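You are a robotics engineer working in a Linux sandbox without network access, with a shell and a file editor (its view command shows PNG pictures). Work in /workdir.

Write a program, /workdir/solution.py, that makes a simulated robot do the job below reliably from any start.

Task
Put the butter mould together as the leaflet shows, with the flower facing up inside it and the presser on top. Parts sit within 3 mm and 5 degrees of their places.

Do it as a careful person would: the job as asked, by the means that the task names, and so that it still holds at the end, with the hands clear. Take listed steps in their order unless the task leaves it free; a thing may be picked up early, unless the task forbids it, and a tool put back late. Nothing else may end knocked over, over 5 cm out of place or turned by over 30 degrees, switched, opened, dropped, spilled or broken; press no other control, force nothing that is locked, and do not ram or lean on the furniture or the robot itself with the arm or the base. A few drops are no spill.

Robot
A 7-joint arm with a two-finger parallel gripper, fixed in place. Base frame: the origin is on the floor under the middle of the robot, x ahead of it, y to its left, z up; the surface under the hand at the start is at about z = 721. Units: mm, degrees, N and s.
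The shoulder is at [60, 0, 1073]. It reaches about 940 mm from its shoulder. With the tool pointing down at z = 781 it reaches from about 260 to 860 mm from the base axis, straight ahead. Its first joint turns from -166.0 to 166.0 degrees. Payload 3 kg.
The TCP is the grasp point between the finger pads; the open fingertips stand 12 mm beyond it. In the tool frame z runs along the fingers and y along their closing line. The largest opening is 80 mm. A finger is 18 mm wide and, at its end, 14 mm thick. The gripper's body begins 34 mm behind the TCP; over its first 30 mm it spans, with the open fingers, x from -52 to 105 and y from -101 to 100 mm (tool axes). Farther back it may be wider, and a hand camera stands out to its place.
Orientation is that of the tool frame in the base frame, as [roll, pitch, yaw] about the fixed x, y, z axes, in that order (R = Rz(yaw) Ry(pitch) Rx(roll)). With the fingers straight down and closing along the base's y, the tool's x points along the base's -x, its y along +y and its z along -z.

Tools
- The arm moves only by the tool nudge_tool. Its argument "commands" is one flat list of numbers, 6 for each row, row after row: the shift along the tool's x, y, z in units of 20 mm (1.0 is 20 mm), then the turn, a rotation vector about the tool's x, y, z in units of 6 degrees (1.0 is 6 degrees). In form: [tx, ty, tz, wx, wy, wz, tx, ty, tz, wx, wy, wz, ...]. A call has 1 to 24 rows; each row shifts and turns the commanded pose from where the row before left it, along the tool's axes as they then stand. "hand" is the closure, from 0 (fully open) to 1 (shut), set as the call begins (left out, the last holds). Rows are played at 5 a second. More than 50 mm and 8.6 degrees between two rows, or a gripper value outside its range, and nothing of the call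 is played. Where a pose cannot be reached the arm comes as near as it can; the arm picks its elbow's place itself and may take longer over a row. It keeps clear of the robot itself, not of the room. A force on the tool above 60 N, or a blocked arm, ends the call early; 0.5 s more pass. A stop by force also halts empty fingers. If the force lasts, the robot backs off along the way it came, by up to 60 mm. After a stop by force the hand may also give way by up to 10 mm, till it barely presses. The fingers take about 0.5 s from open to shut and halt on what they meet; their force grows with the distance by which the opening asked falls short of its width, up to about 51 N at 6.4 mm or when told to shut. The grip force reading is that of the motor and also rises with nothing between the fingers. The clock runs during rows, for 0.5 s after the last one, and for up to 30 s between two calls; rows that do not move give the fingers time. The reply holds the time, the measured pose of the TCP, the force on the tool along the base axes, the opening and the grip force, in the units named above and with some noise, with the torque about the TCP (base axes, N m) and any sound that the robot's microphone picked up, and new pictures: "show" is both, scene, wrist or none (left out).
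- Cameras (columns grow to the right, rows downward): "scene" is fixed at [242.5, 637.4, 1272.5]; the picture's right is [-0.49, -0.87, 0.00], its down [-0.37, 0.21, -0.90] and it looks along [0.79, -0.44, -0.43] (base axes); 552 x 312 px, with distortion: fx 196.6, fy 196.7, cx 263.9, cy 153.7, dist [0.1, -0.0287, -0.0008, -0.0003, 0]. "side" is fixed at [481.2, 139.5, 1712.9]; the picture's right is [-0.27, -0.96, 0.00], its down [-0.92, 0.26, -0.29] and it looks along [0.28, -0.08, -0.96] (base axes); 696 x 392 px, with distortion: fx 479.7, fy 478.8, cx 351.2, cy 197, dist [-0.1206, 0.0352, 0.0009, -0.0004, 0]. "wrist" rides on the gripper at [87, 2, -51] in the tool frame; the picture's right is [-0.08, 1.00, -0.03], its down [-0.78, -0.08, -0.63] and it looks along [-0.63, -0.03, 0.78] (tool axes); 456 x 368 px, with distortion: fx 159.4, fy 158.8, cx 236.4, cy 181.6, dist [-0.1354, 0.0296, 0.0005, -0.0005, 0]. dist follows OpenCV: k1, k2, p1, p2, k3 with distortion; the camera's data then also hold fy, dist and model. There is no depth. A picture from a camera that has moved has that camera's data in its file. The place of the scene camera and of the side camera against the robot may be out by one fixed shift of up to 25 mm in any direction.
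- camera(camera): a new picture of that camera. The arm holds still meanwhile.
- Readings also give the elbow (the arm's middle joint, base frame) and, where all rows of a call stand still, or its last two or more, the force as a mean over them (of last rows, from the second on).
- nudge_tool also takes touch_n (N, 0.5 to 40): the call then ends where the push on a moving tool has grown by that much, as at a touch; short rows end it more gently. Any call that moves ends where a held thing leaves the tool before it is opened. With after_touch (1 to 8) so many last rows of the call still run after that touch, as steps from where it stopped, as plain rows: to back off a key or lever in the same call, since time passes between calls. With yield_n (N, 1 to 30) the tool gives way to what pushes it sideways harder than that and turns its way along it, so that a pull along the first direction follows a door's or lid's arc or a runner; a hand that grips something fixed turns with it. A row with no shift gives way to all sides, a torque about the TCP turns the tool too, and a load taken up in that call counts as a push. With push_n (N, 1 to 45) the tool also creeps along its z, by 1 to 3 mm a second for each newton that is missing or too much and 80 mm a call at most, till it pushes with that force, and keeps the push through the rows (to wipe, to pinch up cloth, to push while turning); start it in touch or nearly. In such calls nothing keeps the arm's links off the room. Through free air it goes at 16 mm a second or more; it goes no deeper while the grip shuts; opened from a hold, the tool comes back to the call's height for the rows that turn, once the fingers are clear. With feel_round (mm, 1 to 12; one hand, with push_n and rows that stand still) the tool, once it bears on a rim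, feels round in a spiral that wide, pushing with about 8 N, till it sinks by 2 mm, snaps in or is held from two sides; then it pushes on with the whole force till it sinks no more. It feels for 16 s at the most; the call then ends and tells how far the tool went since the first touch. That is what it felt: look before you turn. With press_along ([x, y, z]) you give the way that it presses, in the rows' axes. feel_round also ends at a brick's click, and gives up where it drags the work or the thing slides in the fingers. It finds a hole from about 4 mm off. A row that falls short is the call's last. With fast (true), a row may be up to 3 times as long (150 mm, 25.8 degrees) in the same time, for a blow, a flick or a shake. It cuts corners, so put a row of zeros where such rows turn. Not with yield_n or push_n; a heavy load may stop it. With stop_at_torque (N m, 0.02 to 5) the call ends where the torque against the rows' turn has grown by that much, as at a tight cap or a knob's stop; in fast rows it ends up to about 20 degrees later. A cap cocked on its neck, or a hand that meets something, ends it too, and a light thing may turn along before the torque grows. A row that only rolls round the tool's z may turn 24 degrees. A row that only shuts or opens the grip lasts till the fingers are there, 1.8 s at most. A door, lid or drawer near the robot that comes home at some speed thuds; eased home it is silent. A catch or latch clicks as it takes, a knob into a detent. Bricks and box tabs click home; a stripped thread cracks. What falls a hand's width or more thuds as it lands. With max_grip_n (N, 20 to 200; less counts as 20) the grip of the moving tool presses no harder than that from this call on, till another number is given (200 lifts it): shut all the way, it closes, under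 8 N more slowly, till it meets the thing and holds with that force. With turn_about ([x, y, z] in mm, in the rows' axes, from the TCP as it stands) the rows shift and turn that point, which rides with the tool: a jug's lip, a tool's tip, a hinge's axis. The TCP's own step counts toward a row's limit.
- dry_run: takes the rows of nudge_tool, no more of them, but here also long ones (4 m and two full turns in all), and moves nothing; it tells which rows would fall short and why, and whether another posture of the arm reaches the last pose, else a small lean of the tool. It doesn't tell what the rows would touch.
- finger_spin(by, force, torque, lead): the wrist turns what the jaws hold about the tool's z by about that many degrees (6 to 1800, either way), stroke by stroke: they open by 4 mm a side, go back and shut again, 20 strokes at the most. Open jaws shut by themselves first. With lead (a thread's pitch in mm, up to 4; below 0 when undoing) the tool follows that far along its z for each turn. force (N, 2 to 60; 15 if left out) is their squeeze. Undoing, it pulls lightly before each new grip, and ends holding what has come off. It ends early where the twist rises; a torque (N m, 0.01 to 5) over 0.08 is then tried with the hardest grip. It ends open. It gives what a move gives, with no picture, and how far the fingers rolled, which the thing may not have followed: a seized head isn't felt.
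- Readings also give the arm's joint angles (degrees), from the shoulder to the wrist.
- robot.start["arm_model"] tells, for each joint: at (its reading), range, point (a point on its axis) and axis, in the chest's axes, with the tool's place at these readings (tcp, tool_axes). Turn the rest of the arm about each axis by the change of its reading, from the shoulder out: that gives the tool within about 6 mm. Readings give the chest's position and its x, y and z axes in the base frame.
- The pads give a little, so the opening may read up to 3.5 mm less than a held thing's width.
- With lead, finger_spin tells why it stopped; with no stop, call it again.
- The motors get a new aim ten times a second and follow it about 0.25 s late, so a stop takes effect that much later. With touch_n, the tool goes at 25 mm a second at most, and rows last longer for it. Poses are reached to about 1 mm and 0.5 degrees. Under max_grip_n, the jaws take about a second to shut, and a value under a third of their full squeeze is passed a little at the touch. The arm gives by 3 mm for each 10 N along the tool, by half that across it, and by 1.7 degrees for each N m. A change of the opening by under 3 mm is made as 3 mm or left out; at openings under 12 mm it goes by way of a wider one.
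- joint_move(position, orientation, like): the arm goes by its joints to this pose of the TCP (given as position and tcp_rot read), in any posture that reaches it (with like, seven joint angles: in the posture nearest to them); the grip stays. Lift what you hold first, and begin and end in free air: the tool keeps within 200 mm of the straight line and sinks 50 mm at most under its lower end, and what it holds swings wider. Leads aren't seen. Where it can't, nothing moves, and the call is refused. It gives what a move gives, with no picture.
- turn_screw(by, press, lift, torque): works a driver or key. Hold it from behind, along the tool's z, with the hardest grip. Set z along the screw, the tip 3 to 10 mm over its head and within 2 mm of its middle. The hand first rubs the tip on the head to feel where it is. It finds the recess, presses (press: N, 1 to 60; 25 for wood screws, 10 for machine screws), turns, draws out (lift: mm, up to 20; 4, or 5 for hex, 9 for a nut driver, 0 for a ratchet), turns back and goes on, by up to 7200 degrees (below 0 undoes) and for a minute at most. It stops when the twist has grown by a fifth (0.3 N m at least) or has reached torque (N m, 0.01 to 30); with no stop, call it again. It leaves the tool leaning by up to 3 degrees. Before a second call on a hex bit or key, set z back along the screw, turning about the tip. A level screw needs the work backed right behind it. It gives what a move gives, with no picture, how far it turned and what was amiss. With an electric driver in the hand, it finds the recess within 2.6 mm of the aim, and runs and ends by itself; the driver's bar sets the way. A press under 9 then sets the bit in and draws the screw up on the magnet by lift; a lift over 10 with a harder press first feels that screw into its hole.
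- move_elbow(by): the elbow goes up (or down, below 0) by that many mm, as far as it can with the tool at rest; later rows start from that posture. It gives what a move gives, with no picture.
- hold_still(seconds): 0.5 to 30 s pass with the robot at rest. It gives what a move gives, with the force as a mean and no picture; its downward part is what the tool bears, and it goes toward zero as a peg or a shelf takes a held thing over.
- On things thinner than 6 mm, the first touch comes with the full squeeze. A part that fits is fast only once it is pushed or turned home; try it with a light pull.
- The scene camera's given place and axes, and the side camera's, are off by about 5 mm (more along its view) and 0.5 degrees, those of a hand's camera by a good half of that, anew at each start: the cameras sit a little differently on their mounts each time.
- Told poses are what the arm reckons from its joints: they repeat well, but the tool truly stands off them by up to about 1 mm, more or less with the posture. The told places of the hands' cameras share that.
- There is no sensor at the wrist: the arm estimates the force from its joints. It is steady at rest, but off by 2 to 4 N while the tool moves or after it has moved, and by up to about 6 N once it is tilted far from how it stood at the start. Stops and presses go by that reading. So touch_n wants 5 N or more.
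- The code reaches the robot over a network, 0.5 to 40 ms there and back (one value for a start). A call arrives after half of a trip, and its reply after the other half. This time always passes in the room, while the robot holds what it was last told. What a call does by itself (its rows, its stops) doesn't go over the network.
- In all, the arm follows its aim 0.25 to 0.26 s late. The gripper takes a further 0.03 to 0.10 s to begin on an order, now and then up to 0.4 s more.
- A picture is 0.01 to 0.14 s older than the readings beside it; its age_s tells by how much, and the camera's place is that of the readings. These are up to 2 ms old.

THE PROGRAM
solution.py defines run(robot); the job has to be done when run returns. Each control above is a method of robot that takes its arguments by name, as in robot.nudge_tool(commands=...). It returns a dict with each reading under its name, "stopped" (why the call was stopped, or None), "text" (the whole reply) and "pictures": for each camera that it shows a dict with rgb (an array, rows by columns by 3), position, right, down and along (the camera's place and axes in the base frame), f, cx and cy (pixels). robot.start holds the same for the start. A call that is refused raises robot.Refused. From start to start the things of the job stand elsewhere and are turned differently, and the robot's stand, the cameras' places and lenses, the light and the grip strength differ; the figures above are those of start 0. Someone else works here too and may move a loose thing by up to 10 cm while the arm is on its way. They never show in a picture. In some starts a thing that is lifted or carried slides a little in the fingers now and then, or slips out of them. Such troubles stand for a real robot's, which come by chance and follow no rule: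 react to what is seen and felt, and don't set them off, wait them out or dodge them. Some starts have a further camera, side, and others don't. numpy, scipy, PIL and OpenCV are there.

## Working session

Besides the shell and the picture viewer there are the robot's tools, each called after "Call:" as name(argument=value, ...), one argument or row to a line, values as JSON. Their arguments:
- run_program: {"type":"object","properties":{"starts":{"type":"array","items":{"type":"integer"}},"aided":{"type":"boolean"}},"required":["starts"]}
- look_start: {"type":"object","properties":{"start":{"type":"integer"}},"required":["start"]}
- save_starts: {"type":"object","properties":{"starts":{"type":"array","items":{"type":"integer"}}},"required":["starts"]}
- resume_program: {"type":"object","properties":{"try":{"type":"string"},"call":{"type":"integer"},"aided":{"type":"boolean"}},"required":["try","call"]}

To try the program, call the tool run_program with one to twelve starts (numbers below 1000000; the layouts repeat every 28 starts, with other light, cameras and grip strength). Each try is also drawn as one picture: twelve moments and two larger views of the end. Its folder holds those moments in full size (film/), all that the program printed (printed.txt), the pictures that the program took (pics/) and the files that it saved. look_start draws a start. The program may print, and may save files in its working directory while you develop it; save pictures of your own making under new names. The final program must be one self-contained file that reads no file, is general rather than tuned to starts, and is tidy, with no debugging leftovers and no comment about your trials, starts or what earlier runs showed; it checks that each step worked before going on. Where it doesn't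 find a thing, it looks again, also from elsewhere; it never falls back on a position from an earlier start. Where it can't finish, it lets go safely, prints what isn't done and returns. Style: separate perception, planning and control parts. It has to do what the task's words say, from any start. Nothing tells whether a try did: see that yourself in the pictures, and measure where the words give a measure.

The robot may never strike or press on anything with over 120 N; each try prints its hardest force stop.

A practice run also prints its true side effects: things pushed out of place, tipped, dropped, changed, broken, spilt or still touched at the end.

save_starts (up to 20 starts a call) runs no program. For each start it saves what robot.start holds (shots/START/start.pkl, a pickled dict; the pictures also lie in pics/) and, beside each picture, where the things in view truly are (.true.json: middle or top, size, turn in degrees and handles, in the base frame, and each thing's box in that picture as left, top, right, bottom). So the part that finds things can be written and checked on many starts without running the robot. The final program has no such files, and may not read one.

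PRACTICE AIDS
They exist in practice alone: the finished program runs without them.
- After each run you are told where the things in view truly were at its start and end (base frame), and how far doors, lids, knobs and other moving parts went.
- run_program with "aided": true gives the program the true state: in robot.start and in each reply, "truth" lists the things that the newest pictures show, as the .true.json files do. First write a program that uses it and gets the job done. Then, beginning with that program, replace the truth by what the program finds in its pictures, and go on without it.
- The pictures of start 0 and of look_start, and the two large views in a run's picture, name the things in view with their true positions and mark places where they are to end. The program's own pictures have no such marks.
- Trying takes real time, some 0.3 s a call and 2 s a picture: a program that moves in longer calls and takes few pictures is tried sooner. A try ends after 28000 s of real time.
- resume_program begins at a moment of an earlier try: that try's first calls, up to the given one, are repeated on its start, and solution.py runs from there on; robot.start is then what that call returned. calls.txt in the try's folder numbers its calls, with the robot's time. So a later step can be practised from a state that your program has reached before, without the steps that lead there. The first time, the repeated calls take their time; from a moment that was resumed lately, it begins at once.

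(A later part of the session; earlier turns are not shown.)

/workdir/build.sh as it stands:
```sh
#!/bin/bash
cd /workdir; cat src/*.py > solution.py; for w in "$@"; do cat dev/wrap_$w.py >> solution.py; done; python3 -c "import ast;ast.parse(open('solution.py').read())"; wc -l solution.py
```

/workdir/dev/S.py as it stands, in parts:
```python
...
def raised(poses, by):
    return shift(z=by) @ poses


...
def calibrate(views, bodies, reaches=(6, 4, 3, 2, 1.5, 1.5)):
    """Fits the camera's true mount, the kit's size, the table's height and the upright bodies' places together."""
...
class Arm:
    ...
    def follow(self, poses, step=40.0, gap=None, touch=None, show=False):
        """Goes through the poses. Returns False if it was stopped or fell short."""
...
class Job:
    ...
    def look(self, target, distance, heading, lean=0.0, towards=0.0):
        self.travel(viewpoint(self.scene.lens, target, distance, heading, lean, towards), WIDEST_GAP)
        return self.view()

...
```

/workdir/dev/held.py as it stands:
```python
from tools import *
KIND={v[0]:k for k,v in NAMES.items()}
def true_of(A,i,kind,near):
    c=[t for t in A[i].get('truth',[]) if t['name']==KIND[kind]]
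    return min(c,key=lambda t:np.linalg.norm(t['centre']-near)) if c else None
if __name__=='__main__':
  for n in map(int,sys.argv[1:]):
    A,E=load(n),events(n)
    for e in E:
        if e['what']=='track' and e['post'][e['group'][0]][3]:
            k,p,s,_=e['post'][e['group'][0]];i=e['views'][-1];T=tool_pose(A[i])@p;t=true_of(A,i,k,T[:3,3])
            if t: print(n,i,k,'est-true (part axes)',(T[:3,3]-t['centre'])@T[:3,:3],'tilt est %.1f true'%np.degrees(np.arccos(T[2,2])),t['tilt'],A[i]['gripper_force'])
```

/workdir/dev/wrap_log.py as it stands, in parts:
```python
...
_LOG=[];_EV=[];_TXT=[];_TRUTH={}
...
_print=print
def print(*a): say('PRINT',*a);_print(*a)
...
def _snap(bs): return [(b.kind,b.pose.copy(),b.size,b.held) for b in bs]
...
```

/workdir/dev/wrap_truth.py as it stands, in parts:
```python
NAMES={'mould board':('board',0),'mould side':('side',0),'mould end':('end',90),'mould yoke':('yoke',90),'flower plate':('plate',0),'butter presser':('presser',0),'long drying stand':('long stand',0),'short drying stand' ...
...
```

```bash
cd /workdir && cat src/40_plan.py src/50_arm.py src/60_job.py
```

```text
# ======================================================================================
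# Planning
# ======================================================================================

SHOULDER = np.array([60.0, 0.0, 1073.0])
UPPER_ARM, FOREARM, FOREARM_KINK, WRIST_OFFSET, HAND_LENGTH = 326.6, 392.8, 12.1, 88.0, 207.0
TAKE_PLAYS, RELEASE_PLAY = (20.0, 9.0), 7.0

# A place for a part: on which body (None for the table), how it lies there, and how deep it goes in.
Place = namedtuple("Place", "anchor pose entry")
# A way of moving a part: the tool in the part's frame as it takes and as it holds it, the gaps, and whereto.
Move = namedtuple("Move", "take hold width opening place")


def where(place):
    return place.pose if place.anchor is None else place.anchor.pose @ place.pose


def azimuth(point):
    return bearing(point - SHOULDER)


def posture(poses):
    """For tool poses, with the elbow up: the arm's stretch, and the wrist's swivel, bend and roll."""
    axis = poses[..., :3, 2]
    flange = poses[..., :3, 3] - HAND_LENGTH * axis - SHOULDER
    forearm = unit(flange)
    for _ in range(4):
        wrist = flange - WRIST_OFFSET * across(forearm, axis)
        stretch = np.linalg.norm(wrist, axis=-1)
        cosine = (stretch ** 2 + FOREARM ** 2 - UPPER_ARM ** 2) / (2 * stretch * FOREARM)
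        droop = (np.arccos(np.clip(cosine, -1, 1)) + np.radians(FOREARM_KINK))[..., None]
        forearm = np.cos(droop) * unit(wrist) + np.sin(droop) * across(-Z, unit(wrist))
    offset = across(forearm, axis)
    swivel = np.arccos(np.clip(dot(across(axis, forearm), across(-Z, forearm)), -1, 1))
    roll = np.arctan2(-dot(offset, poses[..., :3, 1]), -dot(offset, poses[..., :3, 0]))
    bend = np.arccos(np.clip(dot(axis, forearm), -1, 1))
    return stretch, np.degrees(swivel), np.degrees(bend), wrap(45 - np.degrees(roll)) - 45


def strain(poses):
    """How near tool poses bring the arm to its limits; infinite beyond them."""
    stretch, swivel, bend, roll = posture(poses)
    nearness = np.array([ramp(stretch, 675, 715), ramp(stretch, 300, 250), ramp(swivel, 80, 115), ramp(bend, 28, 12),
                         ramp(bend, 150, 170), ramp(roll, 90, 112), ramp(roll, -180, -202)])
    return np.where(nearness.max(0) < 1, 4 * (nearness ** 2).sum(0), np.inf)


def lean_of(poses):
    return np.degrees(np.arccos(np.clip(-poses[..., 2, 2], -1, 1)))


def tool_at(position, heading, lean=np.zeros(3)):
    """The tool turned to a heading while it points down, then leant by a rotation vector."""
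    return shift(*position) @ turn(lean) @ turn(heading * Z) @ DOWN


def heading_and_lean(pose):
    """Undoes tool_at. The heading counts whole turns as the arm's last joint needs them."""
    lean = swing(-Z, pose[:3, 2])
    heading = bearing((turn(-lean) @ pose @ DOWN)[:3, 0])
    unwound = azimuth(pose[:3, 3]) - posture(pose)[3]
    return unwound + wrap(heading - unwound), lean


def viewpoint(lens, target, distance, heading, lean=0.0, towards=0.0):
    """The tool pose that shows the target. Its heading and the way it leans count from the target's azimuth."""
    out = azimuth(target)
    pose = tool_at(np.zeros(3), out + heading, lean * direction(out + towards - 90))
    sight = apply(pose @ lens.mount, distance * unit(np.array([0, -0.18, 1])))
    return shift(*(target - sight)) @ pose


class Hand:
    """The room that the hand needs."""

    def __init__(self, lens):
        self.solids = hand_solids(lens.mount[:3, 3])
        fingers, body = Shape(finger_solids(2.0)), Shape(self.solids, 14.0)
        self.fingers = np.vstack([fingers.corners, fingers.points[::2], fingers.skin[fingers.skin_normals[:, 2] > 0.5]])
        self.body = np.vstack([body.corners, body.points[body.points[:, 2] > -110][::4],
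                               body.points[body.points[:, 2] <= -110][::12], body.skin[body.skin_normals[:, 2] > 0.5]])

    def finger_cloud(self, gap):
        return self.fingers + np.outer(np.sign(self.fingers[:, 1]) * (gap / 2 - 1), Y)

    def cloud(self, gap):
        return np.vstack([self.finger_cloud(gap), self.body])

    def crowding(self, relief, poses, gap):
        """How near things come to the hand in these poses; infinite where they touch."""
        cost = np.full(len(poses), np.inf)
        free = np.flatnonzero(relief.clearance(poses, self.finger_cloud(gap), 1) > 1.3)
        free = free[relief.clearance(poses[free], self.body, 3) > 3]
        cost[free] = 3 * ramp(relief.clearance(poses[free], self.body, 14), 8, -8)
        return cost

    def clears(self, part, grips):
        """With which grips the part stays clear of the palm and the camera."""
        points = apply(inverse(grips), np.vstack([part.shape.corners, part.shape.points[::5]]) * part.size)
        near = np.min([solid.distance(points.reshape(-1, 3)) for solid in self.solids[:2]], axis=0)
        return near.reshape(points.shape[:2]).min(1) > 3


def route(relief, cloud, start, goal):
    """Tool poses that lead up, over everything and down to the goal. cloud is what moves with the tool."""
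    (heading_a, lean_a), (heading_b, lean_b) = heading_and_lean(start), heading_and_lean(goal)
    a, b = np.r_[start[:3, 3], heading_a, lean_a], np.r_[goal[:3, 3], heading_b, lean_b]
    sweep = np.linalg.norm((b - a)[3:])

    def poses(count):
        return np.array([tool_at(row[:3], row[3], row[4:]) for row in np.linspace(a, b, int(count) + 2)])

    fine = poses((np.linalg.norm((b - a)[:2]) + 2 * sweep) / 15)
    needed = fine[:, 2, 3] - relief.clearance(fine, cloud, 14) + 18
    a[2], b[2] = max(a[2], needed.max()), max(b[2], needed.max())
    return [*poses(sweep / 40), goal]


def grips_on(part, axis, width, points):
    """The grips along one closing line that cover enough of the part: tool poses in its frame, and their costs."""
    approach = X if abs(axis[2]) > 0.5 else -Z
    square = np.eye(4)
    square[:3, :3] = np.column_stack([np.cross(axis, approach), axis, approach])
    turns = combined(combined(turn(np.outer(np.arange(0, 360, 5), axis)), square), [np.eye(4), HALF_TURN])
    backs = np.arange(0, 16, 1.5)
    grips = combined(combined(shift(*points.T * part.size), turns[lean_of(part.pose @ turns) < 92]), shift(z=-backs))
    skin = (width / 2 - 2) * part.size
    pads = apply(grips, grid([-6, 0, 6], [-skin, skin], [-4, 1, 6, 10.5])) / part.size
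    cover = (part.shape.distance(pads.reshape(-1, 3)) < 0.5).reshape(pads.shape[:2]).mean(1)
    lever, depth = np.linalg.norm(grips[:, :2, 3], axis=1), dot(grips[:, :3, 3], grips[:, :3, 2])
    cost = 4 * (1 - cover) ** 2 + (lever / 25) ** 2 + 0.02 * depth + 0.05 * np.resize(backs, len(grips))
    return grips[cover >= 0.25], cost[cover >= 0.25]


def takes(hand, relief, part):
    """The ways of taking the part as it lies, in batches: takes, holds, costs, width and opening."""
    for axis, width, points in HOLDS[part.kind]:
        if abs(part.pose[2, :3] @ axis) > 0.6:
            continue
        holds, cost = grips_on(part, axis, width, points)
        clear = hand.clears(part, holds)
        rolls = np.zeros(1) if part.kind == "presser" else np.array([0.0, -4, 4, -8, 8, -14, 14])
        tilted = combined(holds[clear], turn(np.outer(rolls, X)))
        holds, poses = np.repeat(holds[clear], len(rolls), axis=0), part.pose @ tilted
        cost = (cost[clear, None] + (rolls / 2.2) ** 2).ravel() + strain(poses) + (lean_of(poses) / 22) ** 2
        for play in TAKE_PLAYS:
            opening = min(width * part.size + play, WIDEST_GAP)
            open_to = np.flatnonzero(np.isfinite(cost))
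            crowding = hand.crowding(relief, poses[open_to], opening)
            good = open_to[np.isfinite(crowding)]
            if len(good):
                yield tilted[good], holds[good], cost[good] + crowding[np.isfinite(crowding)], width * part.size, opening
            cost[good] = np.inf
            cost += 1.5


def moves(hand, relief, batches, places):
    """The best move for each batch of takes and each place, the best of them first."""
    found = []
    for tilted, holds, cost, width, opening in batches:
        for place in places:
            poses = where(place) @ holds
            total = cost + strain(poses) + (lean_of(poses) / 22) ** 2
            order = np.argsort(total)[:np.isfinite(total).sum()]
            for some in np.split(order, np.arange(300, len(order), 300)):
                crowded = total[some] + hand.crowding(relief, poses[some], width + RELEASE_PLAY)
                if np.isfinite(crowded).any():
                    best = some[crowded.argmin()]
                    found.append((crowded.min(), Move(tilted[best], holds[best], width, opening, place)))
                    break
    return [move for _, move in sorted(found, key=lambda entry: entry[0])]


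def free_seats(scene, part):
    taken = [body.middle for body in scene.mould if body.kind == part.kind and body is not part]
    places = [Place(scene.board, seat, ENTRIES[part.kind] * part.size) for seat in scene.seats(part.kind)]
    return [place for place in places if all(np.linalg.norm(where(place)[:3, 3] - middle) > 20 for middle in taken)]


# ======================================================================================
# Control
# ======================================================================================

class Setback(Exception):
    """A step didn't go as planned, and has to begin with a new look."""


def split(start, poses, step, degrees):
    """The way from start through the poses, in rows of at most this length and turn."""
    way = [start]
    for pose in poses:
        a, (distance, angle) = way[-1], apart(way[-1], pose)
        count = int(np.ceil(max(distance / step, angle / degrees) - 1e-6))
        for share in np.linspace(0, 1, count + 1)[1:]:
            way.append(shift(*share * (pose - a)[:3, 3]) @ a @ turn(share * turn_of(inverse(a) @ pose)))
    return np.array(way)


def commands(way):
    rows = inverse(way[:-1]) @ way[1:]
    return np.hstack([rows[:, :3, 3] / 20, turn_of(rows) / 6]).ravel().tolist()


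class Arm:
    """Moves the tool, and keeps track of the pose that it was told to take."""

    ROWS, STILL_ROWS = 24, 2

    def __init__(self, robot):
        self.robot, self.reply = robot, robot.start
        self.aim, self.doubt = self.pose, np.array([0.05, 0.01])

    @property
    def pose(self):
        return tool_pose(self.reply)

    @property
    def gap(self):
        return self.reply["finger_gap"]

    def reaches(self, poses):
        way = split(self.aim, poses, 1000, 60)[:self.ROWS + 1]
        try:
            return len(way) < 2 or not self.robot.dry_run(commands=commands(way)).get("would fall short")
        except self.robot.Refused:
            return False

    def follow(self, poses, step=40.0, gap=None, touch=None, show=False):
        """Goes through the poses. Returns False if it was stopped or fell short."""
        way = split(self.aim, poses, step, 8.0)
        still = self.STILL_ROWS if show or len(way) < 2 else 0
        way = np.vstack([way] + [way[-1:]] * still)
        options = {} if gap is None else {"hand": float(np.clip(1 - gap / WIDEST_GAP, 0, 1))}
        if touch:
            options["touch_n"] = touch
        for first in range(0, len(way) - 1, self.ROWS):
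            rows = way[first:first + self.ROWS + 1]
            if show and first + len(rows) == len(way):
                options["show"] = "wrist"
            self.reply = self.robot.nudge_tool(commands=commands(rows), **options)
            if not self._arrived(rows):
                return False
        return True

    def _arrived(self, rows):
        distance, angle = apart(self.pose, rows[-1])
        if self.reply["stopped"] or distance > 6 or angle > 3:
            way = split(rows[0], rows[1:], 0.5, 0.5)
            nearest = way[np.abs(way - self.pose).dot([50, 50, 50, 1]).sum(1).argmin()]
            on_way = "on the row's line" in (self.reply["stopped"] or "")
            self.aim, self.doubt = (nearest, self.doubt + (0.1, 0)) if on_way else (self.pose, np.ones(2))
            return False
        # Rows count from the last told pose, which isn't reported: the readings slowly correct the guess at it.
        self.doubt = self.doubt + np.square(np.multiply(apart(rows[0], rows[-1]), (0.002, 0.0005))) + (0.002, 0.0002)
        gain = self.doubt / (self.doubt + (0.15, 0.08))
        self.doubt = self.doubt * (1 - gain)
        self.aim = (shift(*gain[0] * (self.pose - rows[-1])[:3, 3]) @ rows[-1]
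                    @ turn(gain[1] * turn_of(inverse(rows[-1]) @ self.pose)))
        return True


ON_TABLE = (3, 3, 0.05, 0.005, 0.005, 2)
IN_SLOT = (2, 2, 0.3, 1.5, 0.1, 1.5)
IN_MOULD = (1, 1, 1, 1, 1, 1)
IN_HAND = (2, 0.4, 2, 0.3, 2, 0.4)
SEEN = 0.45


class Job:
    """The steps of the work, each with its check."""

    def __init__(self, robot):
        self.arm = Arm(robot)
        self.arm.follow([], show=True)
        self.scene = Scene(Lens(self.arm.reply))
        self.hand = Hand(self.scene.lens)
        self.part = self.move = None

    def view(self):
        if "wrist" not in (self.arm.reply.get("pictures") or {}):
            self.arm.follow([], show=True)
        return View(self.arm.reply, self.scene.lens)

    def go(self, poses, **options):
        arrived = self.arm.follow(poses, **options)
        self.check_grip()
        if not arrived:
            raise Setback(f"the arm didn't get there ({self.arm.reply['stopped'] or 'out of reach'})")

    def check_grip(self):
        if self.part and abs(self.arm.gap - self.move.width) > 4.5:
            part = self.let_go()
            raise Setback(f"the {part.kind} is not between the fingers")

    def let_go(self):
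        part, self.part = self.part, None
        part.pose, part.held = self.arm.pose @ part.pose, False
        return part

    def travel(self, goal, gap=None, show=True):
        cloud = self.hand.cloud(gap or self.arm.gap)
        if self.part:
            cloud = np.vstack([cloud, self.part.cloud()])
        self.go(route(self.scene.relief(), cloud, self.arm.aim, goal), gap=gap, show=show)

    def look(self, target, distance, heading, lean=0.0, towards=0.0):
        self.travel(viewpoint(self.scene.lens, target, distance, heading, lean, towards), WIDEST_GAP)
        return self.view()

    def choose_move(self, part):
        relief = self.scene.relief(part)
        batches = list(takes(self.hand, self.scene.relief(), part))
        for move in moves(self.hand, relief, batches, free_seats(self.scene, part))[:6]:
            take = part.pose @ move.take
            cloud = self.hand.cloud(move.opening)
            if self.arm.reaches(route(relief, cloud, self.arm.aim, take) + route(relief, cloud, take, where(move.place) @ move.hold)):
                return move
        raise Setback(f"no way to take the {part.kind}")

    def pick(self, part, move):
        planned = part.pose
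        self.travel(raised(part.pose @ move.take, 65), move.opening)
        views = [self.view()]
        freedom = IN_SLOT if part.kind in STANDS else ON_TABLE
        if track(views, [part], self.scene.bodies, freedom) < SEEN or max(apart(planned, part.pose)) > 8:
            raise Setback(f"the {part.kind} has moved")
        self.go([raised(part.pose @ move.take, 35)])
        take = part.pose @ move.take
        if not self.arm.follow([take], step=5, touch=7):
            if apart(self.arm.pose, take)[0] > 3:
                raise Setback(f"something is in the way to the {part.kind}")
            self.go([raised(self.arm.aim, 1)])
        self.arm.follow([], gap=0)
        self.part, self.move = part, move
        part.pose, part.held = inverse(move.hold) @ move.take @ inverse(self.arm.pose) @ part.pose, True
        off = part.pose @ move.hold
        part.pose = twist(np.r_[off[:3, 3], turn_of(off)] * (1, 0, 1, 0, 1, part.kind == "presser")) @ inverse(move.hold)
        self.check_grip()
        self.gripped = self.view()
        self.go([raised(self.arm.aim, 16)], step=6)

    def aim_at(self, place):
        """Measures the held part and its place in one picture. Returns the tool pose that joins them."""
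        part, views = self.part, [self.view()]
        freedom = np.add(IN_HAND, (0, 0, 0, 0, 0, 2 * (part.kind == "presser")))
        if track(views, self.scene.mould, self.scene.bodies, ON_TABLE) < SEEN:
            raise Setback("the board has moved")
        return where(place) @ inverse(part.pose)

    def put(self, place):
        part = self.part
        self.travel(raised(where(place) @ inverse(part.pose), place.entry + 30))
        goal = self.aim_at(place)
        for nudge in ((0, 0), (0, 0), (0, 0.7), (0, -0.7), (0.9, 0), (-0.9, 0)):
            self.go([raised(goal, place.entry + 4)], step=10, show=True)
            self.aim_at(place)
            goal = where(place) @ shift(*nudge) @ inverse(part.pose)
            self.go([raised(goal, place.entry + 2)], step=3)
            self.arm.follow([raised(goal, -3)], step=2.5, touch=7)
            self.check_grip()
            if (self.arm.pose - goal)[2, 3] < 3.5:
                break
        self.arm.follow([], gap=self.move.width + RELEASE_PLAY)
        self.let_go()
        self.go([raised(self.arm.aim, 30), raised(self.arm.aim, 70)], step=20, show=True)
        views = [self.view()]
        track(views, self.scene.mould, self.scene.bodies, ON_TABLE)
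        track(views, [part], self.scene.bodies, IN_MOULD)
        self.scene.mould.append(part)

    def assemble(self):
        self.survey()
        for kind in ORDER:
            for _ in range(4):
                try:
                    part = self.part or min(self.scene.loose(kind), key=lambda body: np.linalg.norm(body.middle))
                    if not self.part:
                        self.pick(part, self.choose_move(part))
                    self.put(self.move.place)
                    break
                except Setback as setback:
                    print(setback)
                    self.resurvey()
            else:
                return


def run(robot):
    Job(robot).assemble()
```

```bash
cd /workdir && cat dev/wrap_log.py dev/wrap_truth.py dev/tools.py dev/show.py tr.py; ls runs; ls runs/007_start5 | head -30; ls shots/0 shots/0/pics
```

```text
# ---- development wrapper
import pickle, time, traceback, copy
np.set_printoptions(precision=2, suppress=True, linewidth=200)
_LOG=[];_EV=[];_TXT=[];_TRUTH={}
def say(*a): _TXT.append(f'[{len(_LOG)-1} {_LOG[-1].get("time")}] '+' '.join(f'{x:.2f}' if isinstance(x,(float,np.floating)) else str(x) for x in a))
_print=print
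def print(*a): say('PRINT',*a);_print(*a)
def six(T): return np.r_[T[:3,3],turn_of(T)]
class _Robot:
    def __init__(s,r): s.r=r;s.start=r.start;s.Refused=r.Refused;_LOG.append(dict(r.start))
    def __getattr__(s,n):
        def f(**k):
            r=getattr(s.r,n)(**k);d=dict(r);d['call']=(n,k);_LOG.append(d)
            if r.get('stopped'): say('  stop',r['stopped'][:70],r['position'],r['ft_force'],r['finger_gap'])
            for q in r:
                if 'short' in q and r[q] or 'out of reach' in q: say('  ',q,str(r[q])[:300])
            return r
        return f
def _snap(bs): return [(b.kind,b.pose.copy(),b.size,b.held) for b in bs]
_V=View.__init__
def _vi(s,reply,lens): _V(s,reply,lens);s.no=len(_LOG)-1
View.__init__=_vi
_track=track
def track(views,group,bodies,freedom,pivot=np.eye(4)):
    a=group[0].pose;pre=_snap(bodies);q=_track(views,group,bodies,freedom,pivot)
    _EV.append(dict(what='track',views=[v.no for v in views],group=[bodies.index(b) for b in group if b in bodies],pre=pre,post=_snap(bodies),error=views[0].lens.error,grey=views[0].lens.grey,freedom=freedom,pivot=pivot,q=q))
    say('  track',group[0].kind,'held' if group[0].held else '',q,six(inverse(a@pivot)@group[0].pose@pivot));return q
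def _hook(cls,name,after):
    f=getattr(cls,name)
    def g(s,*a,**k):
        t=time.process_time();r=f(s,*a,**k);after(s,r,time.process_time()-t,*a);return r
    setattr(cls,name,g)
_hook(Job,'choose_move',lambda s,m,t,p,*a:m and say('MOVE',p.kind,'at',p.middle.round(),'grip',m.take[:3,3],'lean',lean_of(p.pose@m.take),lean_of(where(m.place)@m.hold),'roll',apart(m.take,m.hold)[1],'open',m.opening,'post',np.round(posture(p.pose@m.take)),np.round(posture(where(m.place)@m.hold)),'to',m.place.anchor and m.place.anchor.kind,'cpu',t))
_hook(Job,'aim_at',lambda s,g,t,pl,*a:say('  aim: part off',six(inverse(where(pl))@s.arm.pose@s.part.pose),'wobble',six(inverse(s.arm.aim)@s.arm.pose),'gap',s.arm.gap))
_hook(Job,'let_go',lambda s,p,t:say('  let go',p.kind,s.scene.misfit(p),np.round(s.arm.reply['joint angles'])))
_hook(Job,'put',lambda s,p,t,*a:say('PUT',s.scene.mould[-1].kind,s.scene.mould[-1].kind in SEATS and s.scene.misfit(s.scene.mould[-1])))
_hook(Job,'pick',lambda s,r,t,p,*a:_EV.append(dict(what='grip',views=[s.gripped.no],group=[s.scene.bodies.index(p)],post=_snap(s.scene.bodies),error=s.scene.lens.error,grey=s.scene.lens.grey)))
_run=run
def run(robot):
    try: _run(_Robot(robot))
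    except Exception: print(traceback.format_exc()[-900:])
    finally:
        _print('calls',len(_LOG),'pics',sum(len(r.get('pictures') or {}) for r in _LOG),'cpu',round(time.process_time()))
        pickle.dump(_LOG,open('log.pkl','wb'));pickle.dump(_EV,open('ev.pkl','wb'));open('say.txt','w').write('\n'.join(_TXT)+'\n')

NAMES={'mould board':('board',0),'mould side':('side',0),'mould end':('end',90),'mould yoke':('yoke',90),'flower plate':('plate',0),'butter presser':('presser',0),'long drying stand':('long stand',0),'short drying stand':('short stand',90)}
def _bodies(tr,s=None):
    out=[];b=[t for t in tr if t['name']=='mould board'][0];s=s or b['size'][0]/230
    for t in tr:
        if 'leaflet' in t['name'] and 'butter' in t['name']:
            o=Body('leaflet',shift(*t['centre'])@turn(t['yaw']*Z)@turn(-36*X),t['size'][0]/400)
        elif t['name'] in NAMES:
            k,a=NAMES[t['name']];o=Body(k,shift(*t['centre'])@turn((t['yaw']+a)*Z),s)
            o.pose[2,3]=b['foot_top_z'][0]+o.half[2]+(6*s if k in STANDS else 0)
        else: continue
        if not any(p.kind==o.kind and (np.linalg.norm(p.middle-o.middle)<20) for p in out) and sum(p.kind==o.kind for p in out)<max(1,ORDER.count(o.kind)): out.append(o)
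    return sorted(out,key=lambda b:b.kind!='board')
def _survey(self):
    sc=self.scene;V=[]
    for az in (-12,20,52):
        V.append(self.look(SHOULDER*(1,1,0)+660*direction(az)+721*Z,470,0))
    sc.lens.grey=np.median(np.concatenate([v.rgb[:200].reshape(-1,3) for v in V]),axis=0)
    tr=lambda:[t for r in _LOG[::-1] for t in r.get('truth',[])]
    sc.bodies=_bodies(tr());b=sc.bodies[0];sc.table=b.middle[2]-b.half[2]
    az=azimuth(b.middle);r=np.linalg.norm((b.middle-SHOULDER)[:2])
    for d in (20,0,-20):
        V.append(self.look(SHOULDER*(1,1,0)+min(r+70,720)*direction(az+d)+sc.table*Z,390,175,25))
    for h,l,t in ((170,0,0),(90,25,-90),(-80,25,90),(-10,0,0)):
        V.append(self.look(b.middle,max(230,sc.lens.focal[0]),h,l,t))
    sc.bodies=_bodies(tr());b=sc.bodies[0];sc.mould=[b];z0=b.middle[2]-b.half[2];s0=b.size
    calibrate(V,[o for o in sc.bodies if o.kind!='leaflet'])
    sc.table=b.middle[2]-b.half[2]
    say('CAL',six(sc.lens.error),'size',b.size*230,s0*230,'table',sc.table,z0,'grey',sc.lens.grey,'f',sc.lens.focal)
    _EV.append(dict(what='survey',views=[v.no for v in V],post=_snap(sc.bodies),error=sc.lens.error,grey=sc.lens.grey))
def _resurvey(self):
    sc=self.scene;self.arm.follow([raised(self.arm.aim,60)])
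    if not self.part:
        for h in (0,170): self.look(sc.board.middle,390,h,h/7)
    self.arm.robot.camera(camera='scene');self.arm.follow([])
    tr=[t for r in _LOG[::-1][:4] for t in r.get('truth',[])]
    for t in _LOG[-1]['truth']: say('   ',t['name'],t['centre'],t['yaw'],t['tilt'])
    new=_bodies(tr,sc.board.size)
    if apart(new[0].pose,sc.board.pose)[0]>4: carry(sc.mould,raised(new[0].pose,sc.board.middle[2]-new[0].middle[2]))
    for b in sc.bodies:
        if b in sc.mould or b.held: continue
        c=[n for n in new if n.kind==b.kind and not any(o is not b and o.kind==b.kind and np.linalg.norm((o.middle-n.middle)[:2])<8 for o in sc.bodies)]
        if c:
            n=min(c,key=lambda n:np.linalg.norm(n.middle-b.middle));b.pose=raised(n.pose,sc.table-(new[0].middle[2]-new[0].half[2]))
    if any(t['tilt']>20 and t['name'] in NAMES for t in _LOG[-1]['truth']) and not self.part: raise RuntimeError('tilted')
Job.survey=_survey;Job.resurvey=_resurvey;Scene.table=721.0
import sys,glob,pickle,types,os,json
import numpy as np,cv2
sys.path.insert(0,'/workdir/dev');sys.path.insert(0,'/workdir')
from sheet import sheet
np.set_printoptions(precision=2,suppress=True,linewidth=200)
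def source(): return ''.join(open(f).read() for f in sorted(glob.glob('/workdir/src/*.py')))
open('/workdir/dev/S.py.%d'%os.getpid(),'w').write(source());os.replace('/workdir/dev/S.py.%d'%os.getpid(),'/workdir/dev/S.py')
sys.dont_write_bytecode=True
import S
from S import *
NAMES={'mould board':('board',0),'mould side':('side',0),'mould end':('end',90),'mould yoke':('yoke',90),'flower plate':('plate',0),'butter presser':('presser',0),'long drying stand':('long stand',0),'short drying stand':('short stand',90)}
def from_truth(tr):
    b=[t for t in tr if t['name']=='mould board'][0];s=b['size'][0]/230;z=b['foot_top_z'][0]
    out=[]
    for t in tr:
        if t['name'] in NAMES and 'stand' not in t['name']:
            k,a=NAMES[t['name']]
            out.append(Body(k,shift(*t['centre'][:2],z+SHAPES[k].high[2]*s+(6*s if k in('side','end') else 0))@turn((t['yaw']+a)*Z),s))
    for k,n in(('side','long stand'),('end','short stand')):
        p=[o for o in out if o.kind==k]
        if len(p)==2:
            T=p[0].pose.copy();T[:3,3]=(p[0].middle+p[1].middle)/2;T[2,3]=z+9*s;out.append(Body(n,T,s))
    return out
def folder(n):
    n=str(n);a,_,b=n.partition('.');return sorted(glob.glob(f'/workdir/runs/{int(a):03d}_start{b or "*"}'))[0]
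def runs(*ns): return [f'{int(n)}.{f.split("start")[1]}' for n in ns for f in sorted(glob.glob(f'/workdir/runs/{int(n):03d}_start*'),key=lambda f:int(f.split("start")[1]))]
def expand(a): return [x for n in a for x in ([n] if '.' in str(n) else runs(n))]
def load(n): return pickle.load(open(folder(n)+'/log.pkl','rb'))
def overlay(v,bodies,k=2,show=None,found=False):
    im=cv2.resize(np.clip(v.rgb,0,255).astype(np.uint8),None,fx=k,fy=k,interpolation=cv2.INTER_CUBIC)
    for b in (show or bodies):
        o=Outline(v,b,bodies)
        if not len(o.points): continue
        o.measure(2);ok=(np.abs(o.misses())<1.2)&(o.contrast>0.045)
        for p,g in zip(o.pixels(),ok):
            cv2.circle(im,tuple(int(round(x*16)) for x in (p+.5)*k-.5),12,(0,255,255) if g else (255,0,255),-1,cv2.LINE_AA,4)
    return im
def events(n): return pickle.load(open(folder(n)+'/ev.pkl','rb'))
def unsnap(sn):
    out=[]
    for k,p,s,h in sn:
        b=Body(k,p.copy(),s);b.held=h;out.append(b)
    return out
def restore(A,e,which='post'):
    lens=Lens(A[1]);lens.error=e['error'];lens.grey=e['grey']
    return [View(A[i],lens) for i in e['views']],unsnap(e[which])
from tools import *
# usage: show.py run call call ... [k=1.3] [c=3]
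a=sys.argv[1:];opt=dict(x.split('=') for x in a if '=' in x);a=[x for x in a if '=' not in x]
ims=[];lab=[];n=None;cache={}
for x in a:
    if n is None and ':' not in x: n=x;continue
    if ':' in x: n,x=x.split(':')
    if n not in cache: cache[n]=load(n),events(n)
    A,E=cache[n];i=int(x)
    es=[e for e in E if i in e['views']]
    if es and 'raw' not in opt:
        V,B=restore(A,es[-1]);v=V[es[-1]['views'].index(i)];ims.append(overlay(v,B,2))
    else:
        p=A[i]['pictures'];ims.append(cv2.resize(p.get('wrist',list(p.values())[0])['rgb'],None,fx=2,fy=2,interpolation=cv2.INTER_CUBIC))
    lab.append(f'{n}:{i}')
sheet(ims,int(opt.get('c',3)),'/workdir/v/a.png',float(opt.get('k',1.25))/2,lab)
import json,glob,pickle,os
import numpy as np
def truth(s):
    out=[]
    for f in sorted(glob.glob(f'shots/{s}/pics/*.true.json')):
        for t in json.load(open(f))['things']:
            if not any(o['name']==t['name'] and o.get('centre')==t.get('centre') for o in out): out.append(t)
    return sorted(out,key=lambda t:t['name'])
def start(s): return pickle.load(open(f'shots/{s}/start.pkl','rb'))
if __name__=='__main__':
    for s in range(40):
        d=start(s)
        print(s,d['position'],d['tcp_rot'],{k:(v['rgb'].shape[:2],v['f']) for k,v in d['pictures'].items()})
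        for t in truth(s): print('    ',t['name'][-7:],t['centre'],t['size'],t['yaw'],t['tilt'],int(np.hypot(*t['centre'][:2])))
003_start0
004_start23
005_start23
006_start0
007_start1
007_start3
007_start4
007_start5
007_start7
007_start9
calls.txt
ev.pkl
film
film.png
log.pkl
pics
printed.txt
say.txt
solution.py
shots/0:
pics
start.pkl

shots/0/pics:
000_scene.json
000_scene.png
000_scene.true.json
000_side.json
000_side.png
000_side.true.json
000_wrist.json
000_wrist.png
000_wrist.true.json
```

View /workdir/start0/pics/000_side.png

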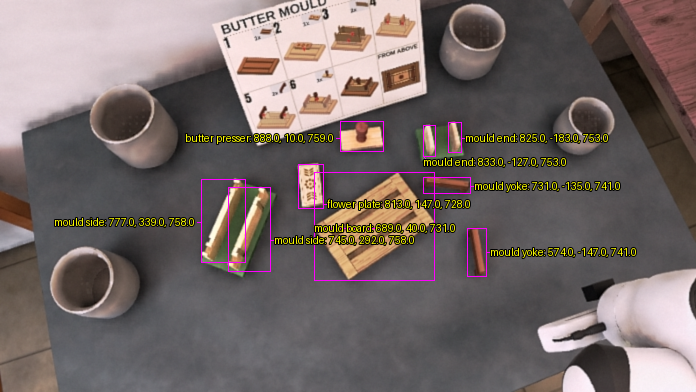

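```bash
cd /workdir && cat dev/slide.py && python3 - <<'E'
import re
s=open('dev/wrap_truth.py').read()
s=s.replace("""    if any(t['tilt']>20 and t['name'] in NAMES for t in _LOG[-1]['truth']) and not self.part: raise RuntimeError('tilted')""",
"""    bad=[t for t in _LOG[-1]['truth'] if t['tilt']>12 and t['name'] in NAMES]
    if bad and not self.part:
        V=[]
        for h,l,t in ((175,25,0),(90,15,0),(-80,15,0),(-10,10,0)):
            try: V.append(self.look(np.array(bad[0]['centre'],float),280,h,l,t))
            except Setback: pass
        _EV.append(dict(what='fallen',views=[v.no for v in V],post=pre,error=sc.lens.error,grey=sc.lens.grey))
        _print('tilted',bad[0]['name']);raise SystemError""")
s=s.replace("sc=self.scene;self.arm.follow([raised(self.arm.aim,60)])","sc=self.scene;pre=_snap(sc.bodies);self.arm.follow([raised(self.arm.aim,60)])")
s=s.replace("    calibrate(V,[o for o in sc.bodies if o.kind!='leaflet'])\n","    for _ in range(2): calibrate(V,[o for o in sc.bodies if o.kind!='leaflet'])\n")
open('dev/wrap_truth.py','w').write(s)
s=open('dev/wrap_log.py').read()
s=s.replace("    except Exception: print(","    except SystemError: pass\n    except Exception: print(")
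open('dev/wrap_log.py','w').write(s)
E
./build.sh log truth
```

```text
from tools import *
from held import true_of
for n in expand(sys.argv[1:]):
    A,E=load(n),events(n)
    for e in E:
        if e['what']!='grip': continue
        k,p,s,_=e['post'][e['group'][0]];i=e['views'][0];g=A[i]['finger_gap'];out=[];last=None;i0=i
        while i<len(A) and 'finger_gap' in A[i] and abs(A[i]['finger_gap']-g)<3:
            T=tool_pose(A[i]);t=true_of(A,i,k,(T@p)[:3,3])
            if t:
                d=apply(inverse(T@p),np.array(t['centre']))
                if last is None or np.abs(d-last[0]).max()>1.8 or abs(t['tilt']-last[1])>1: out.append(f"{i}:{d.round(1)}t{t['tilt']}");last=d,t['tilt']
            i+=1
        print(n,k,g,*out)
1237 solution.py
```

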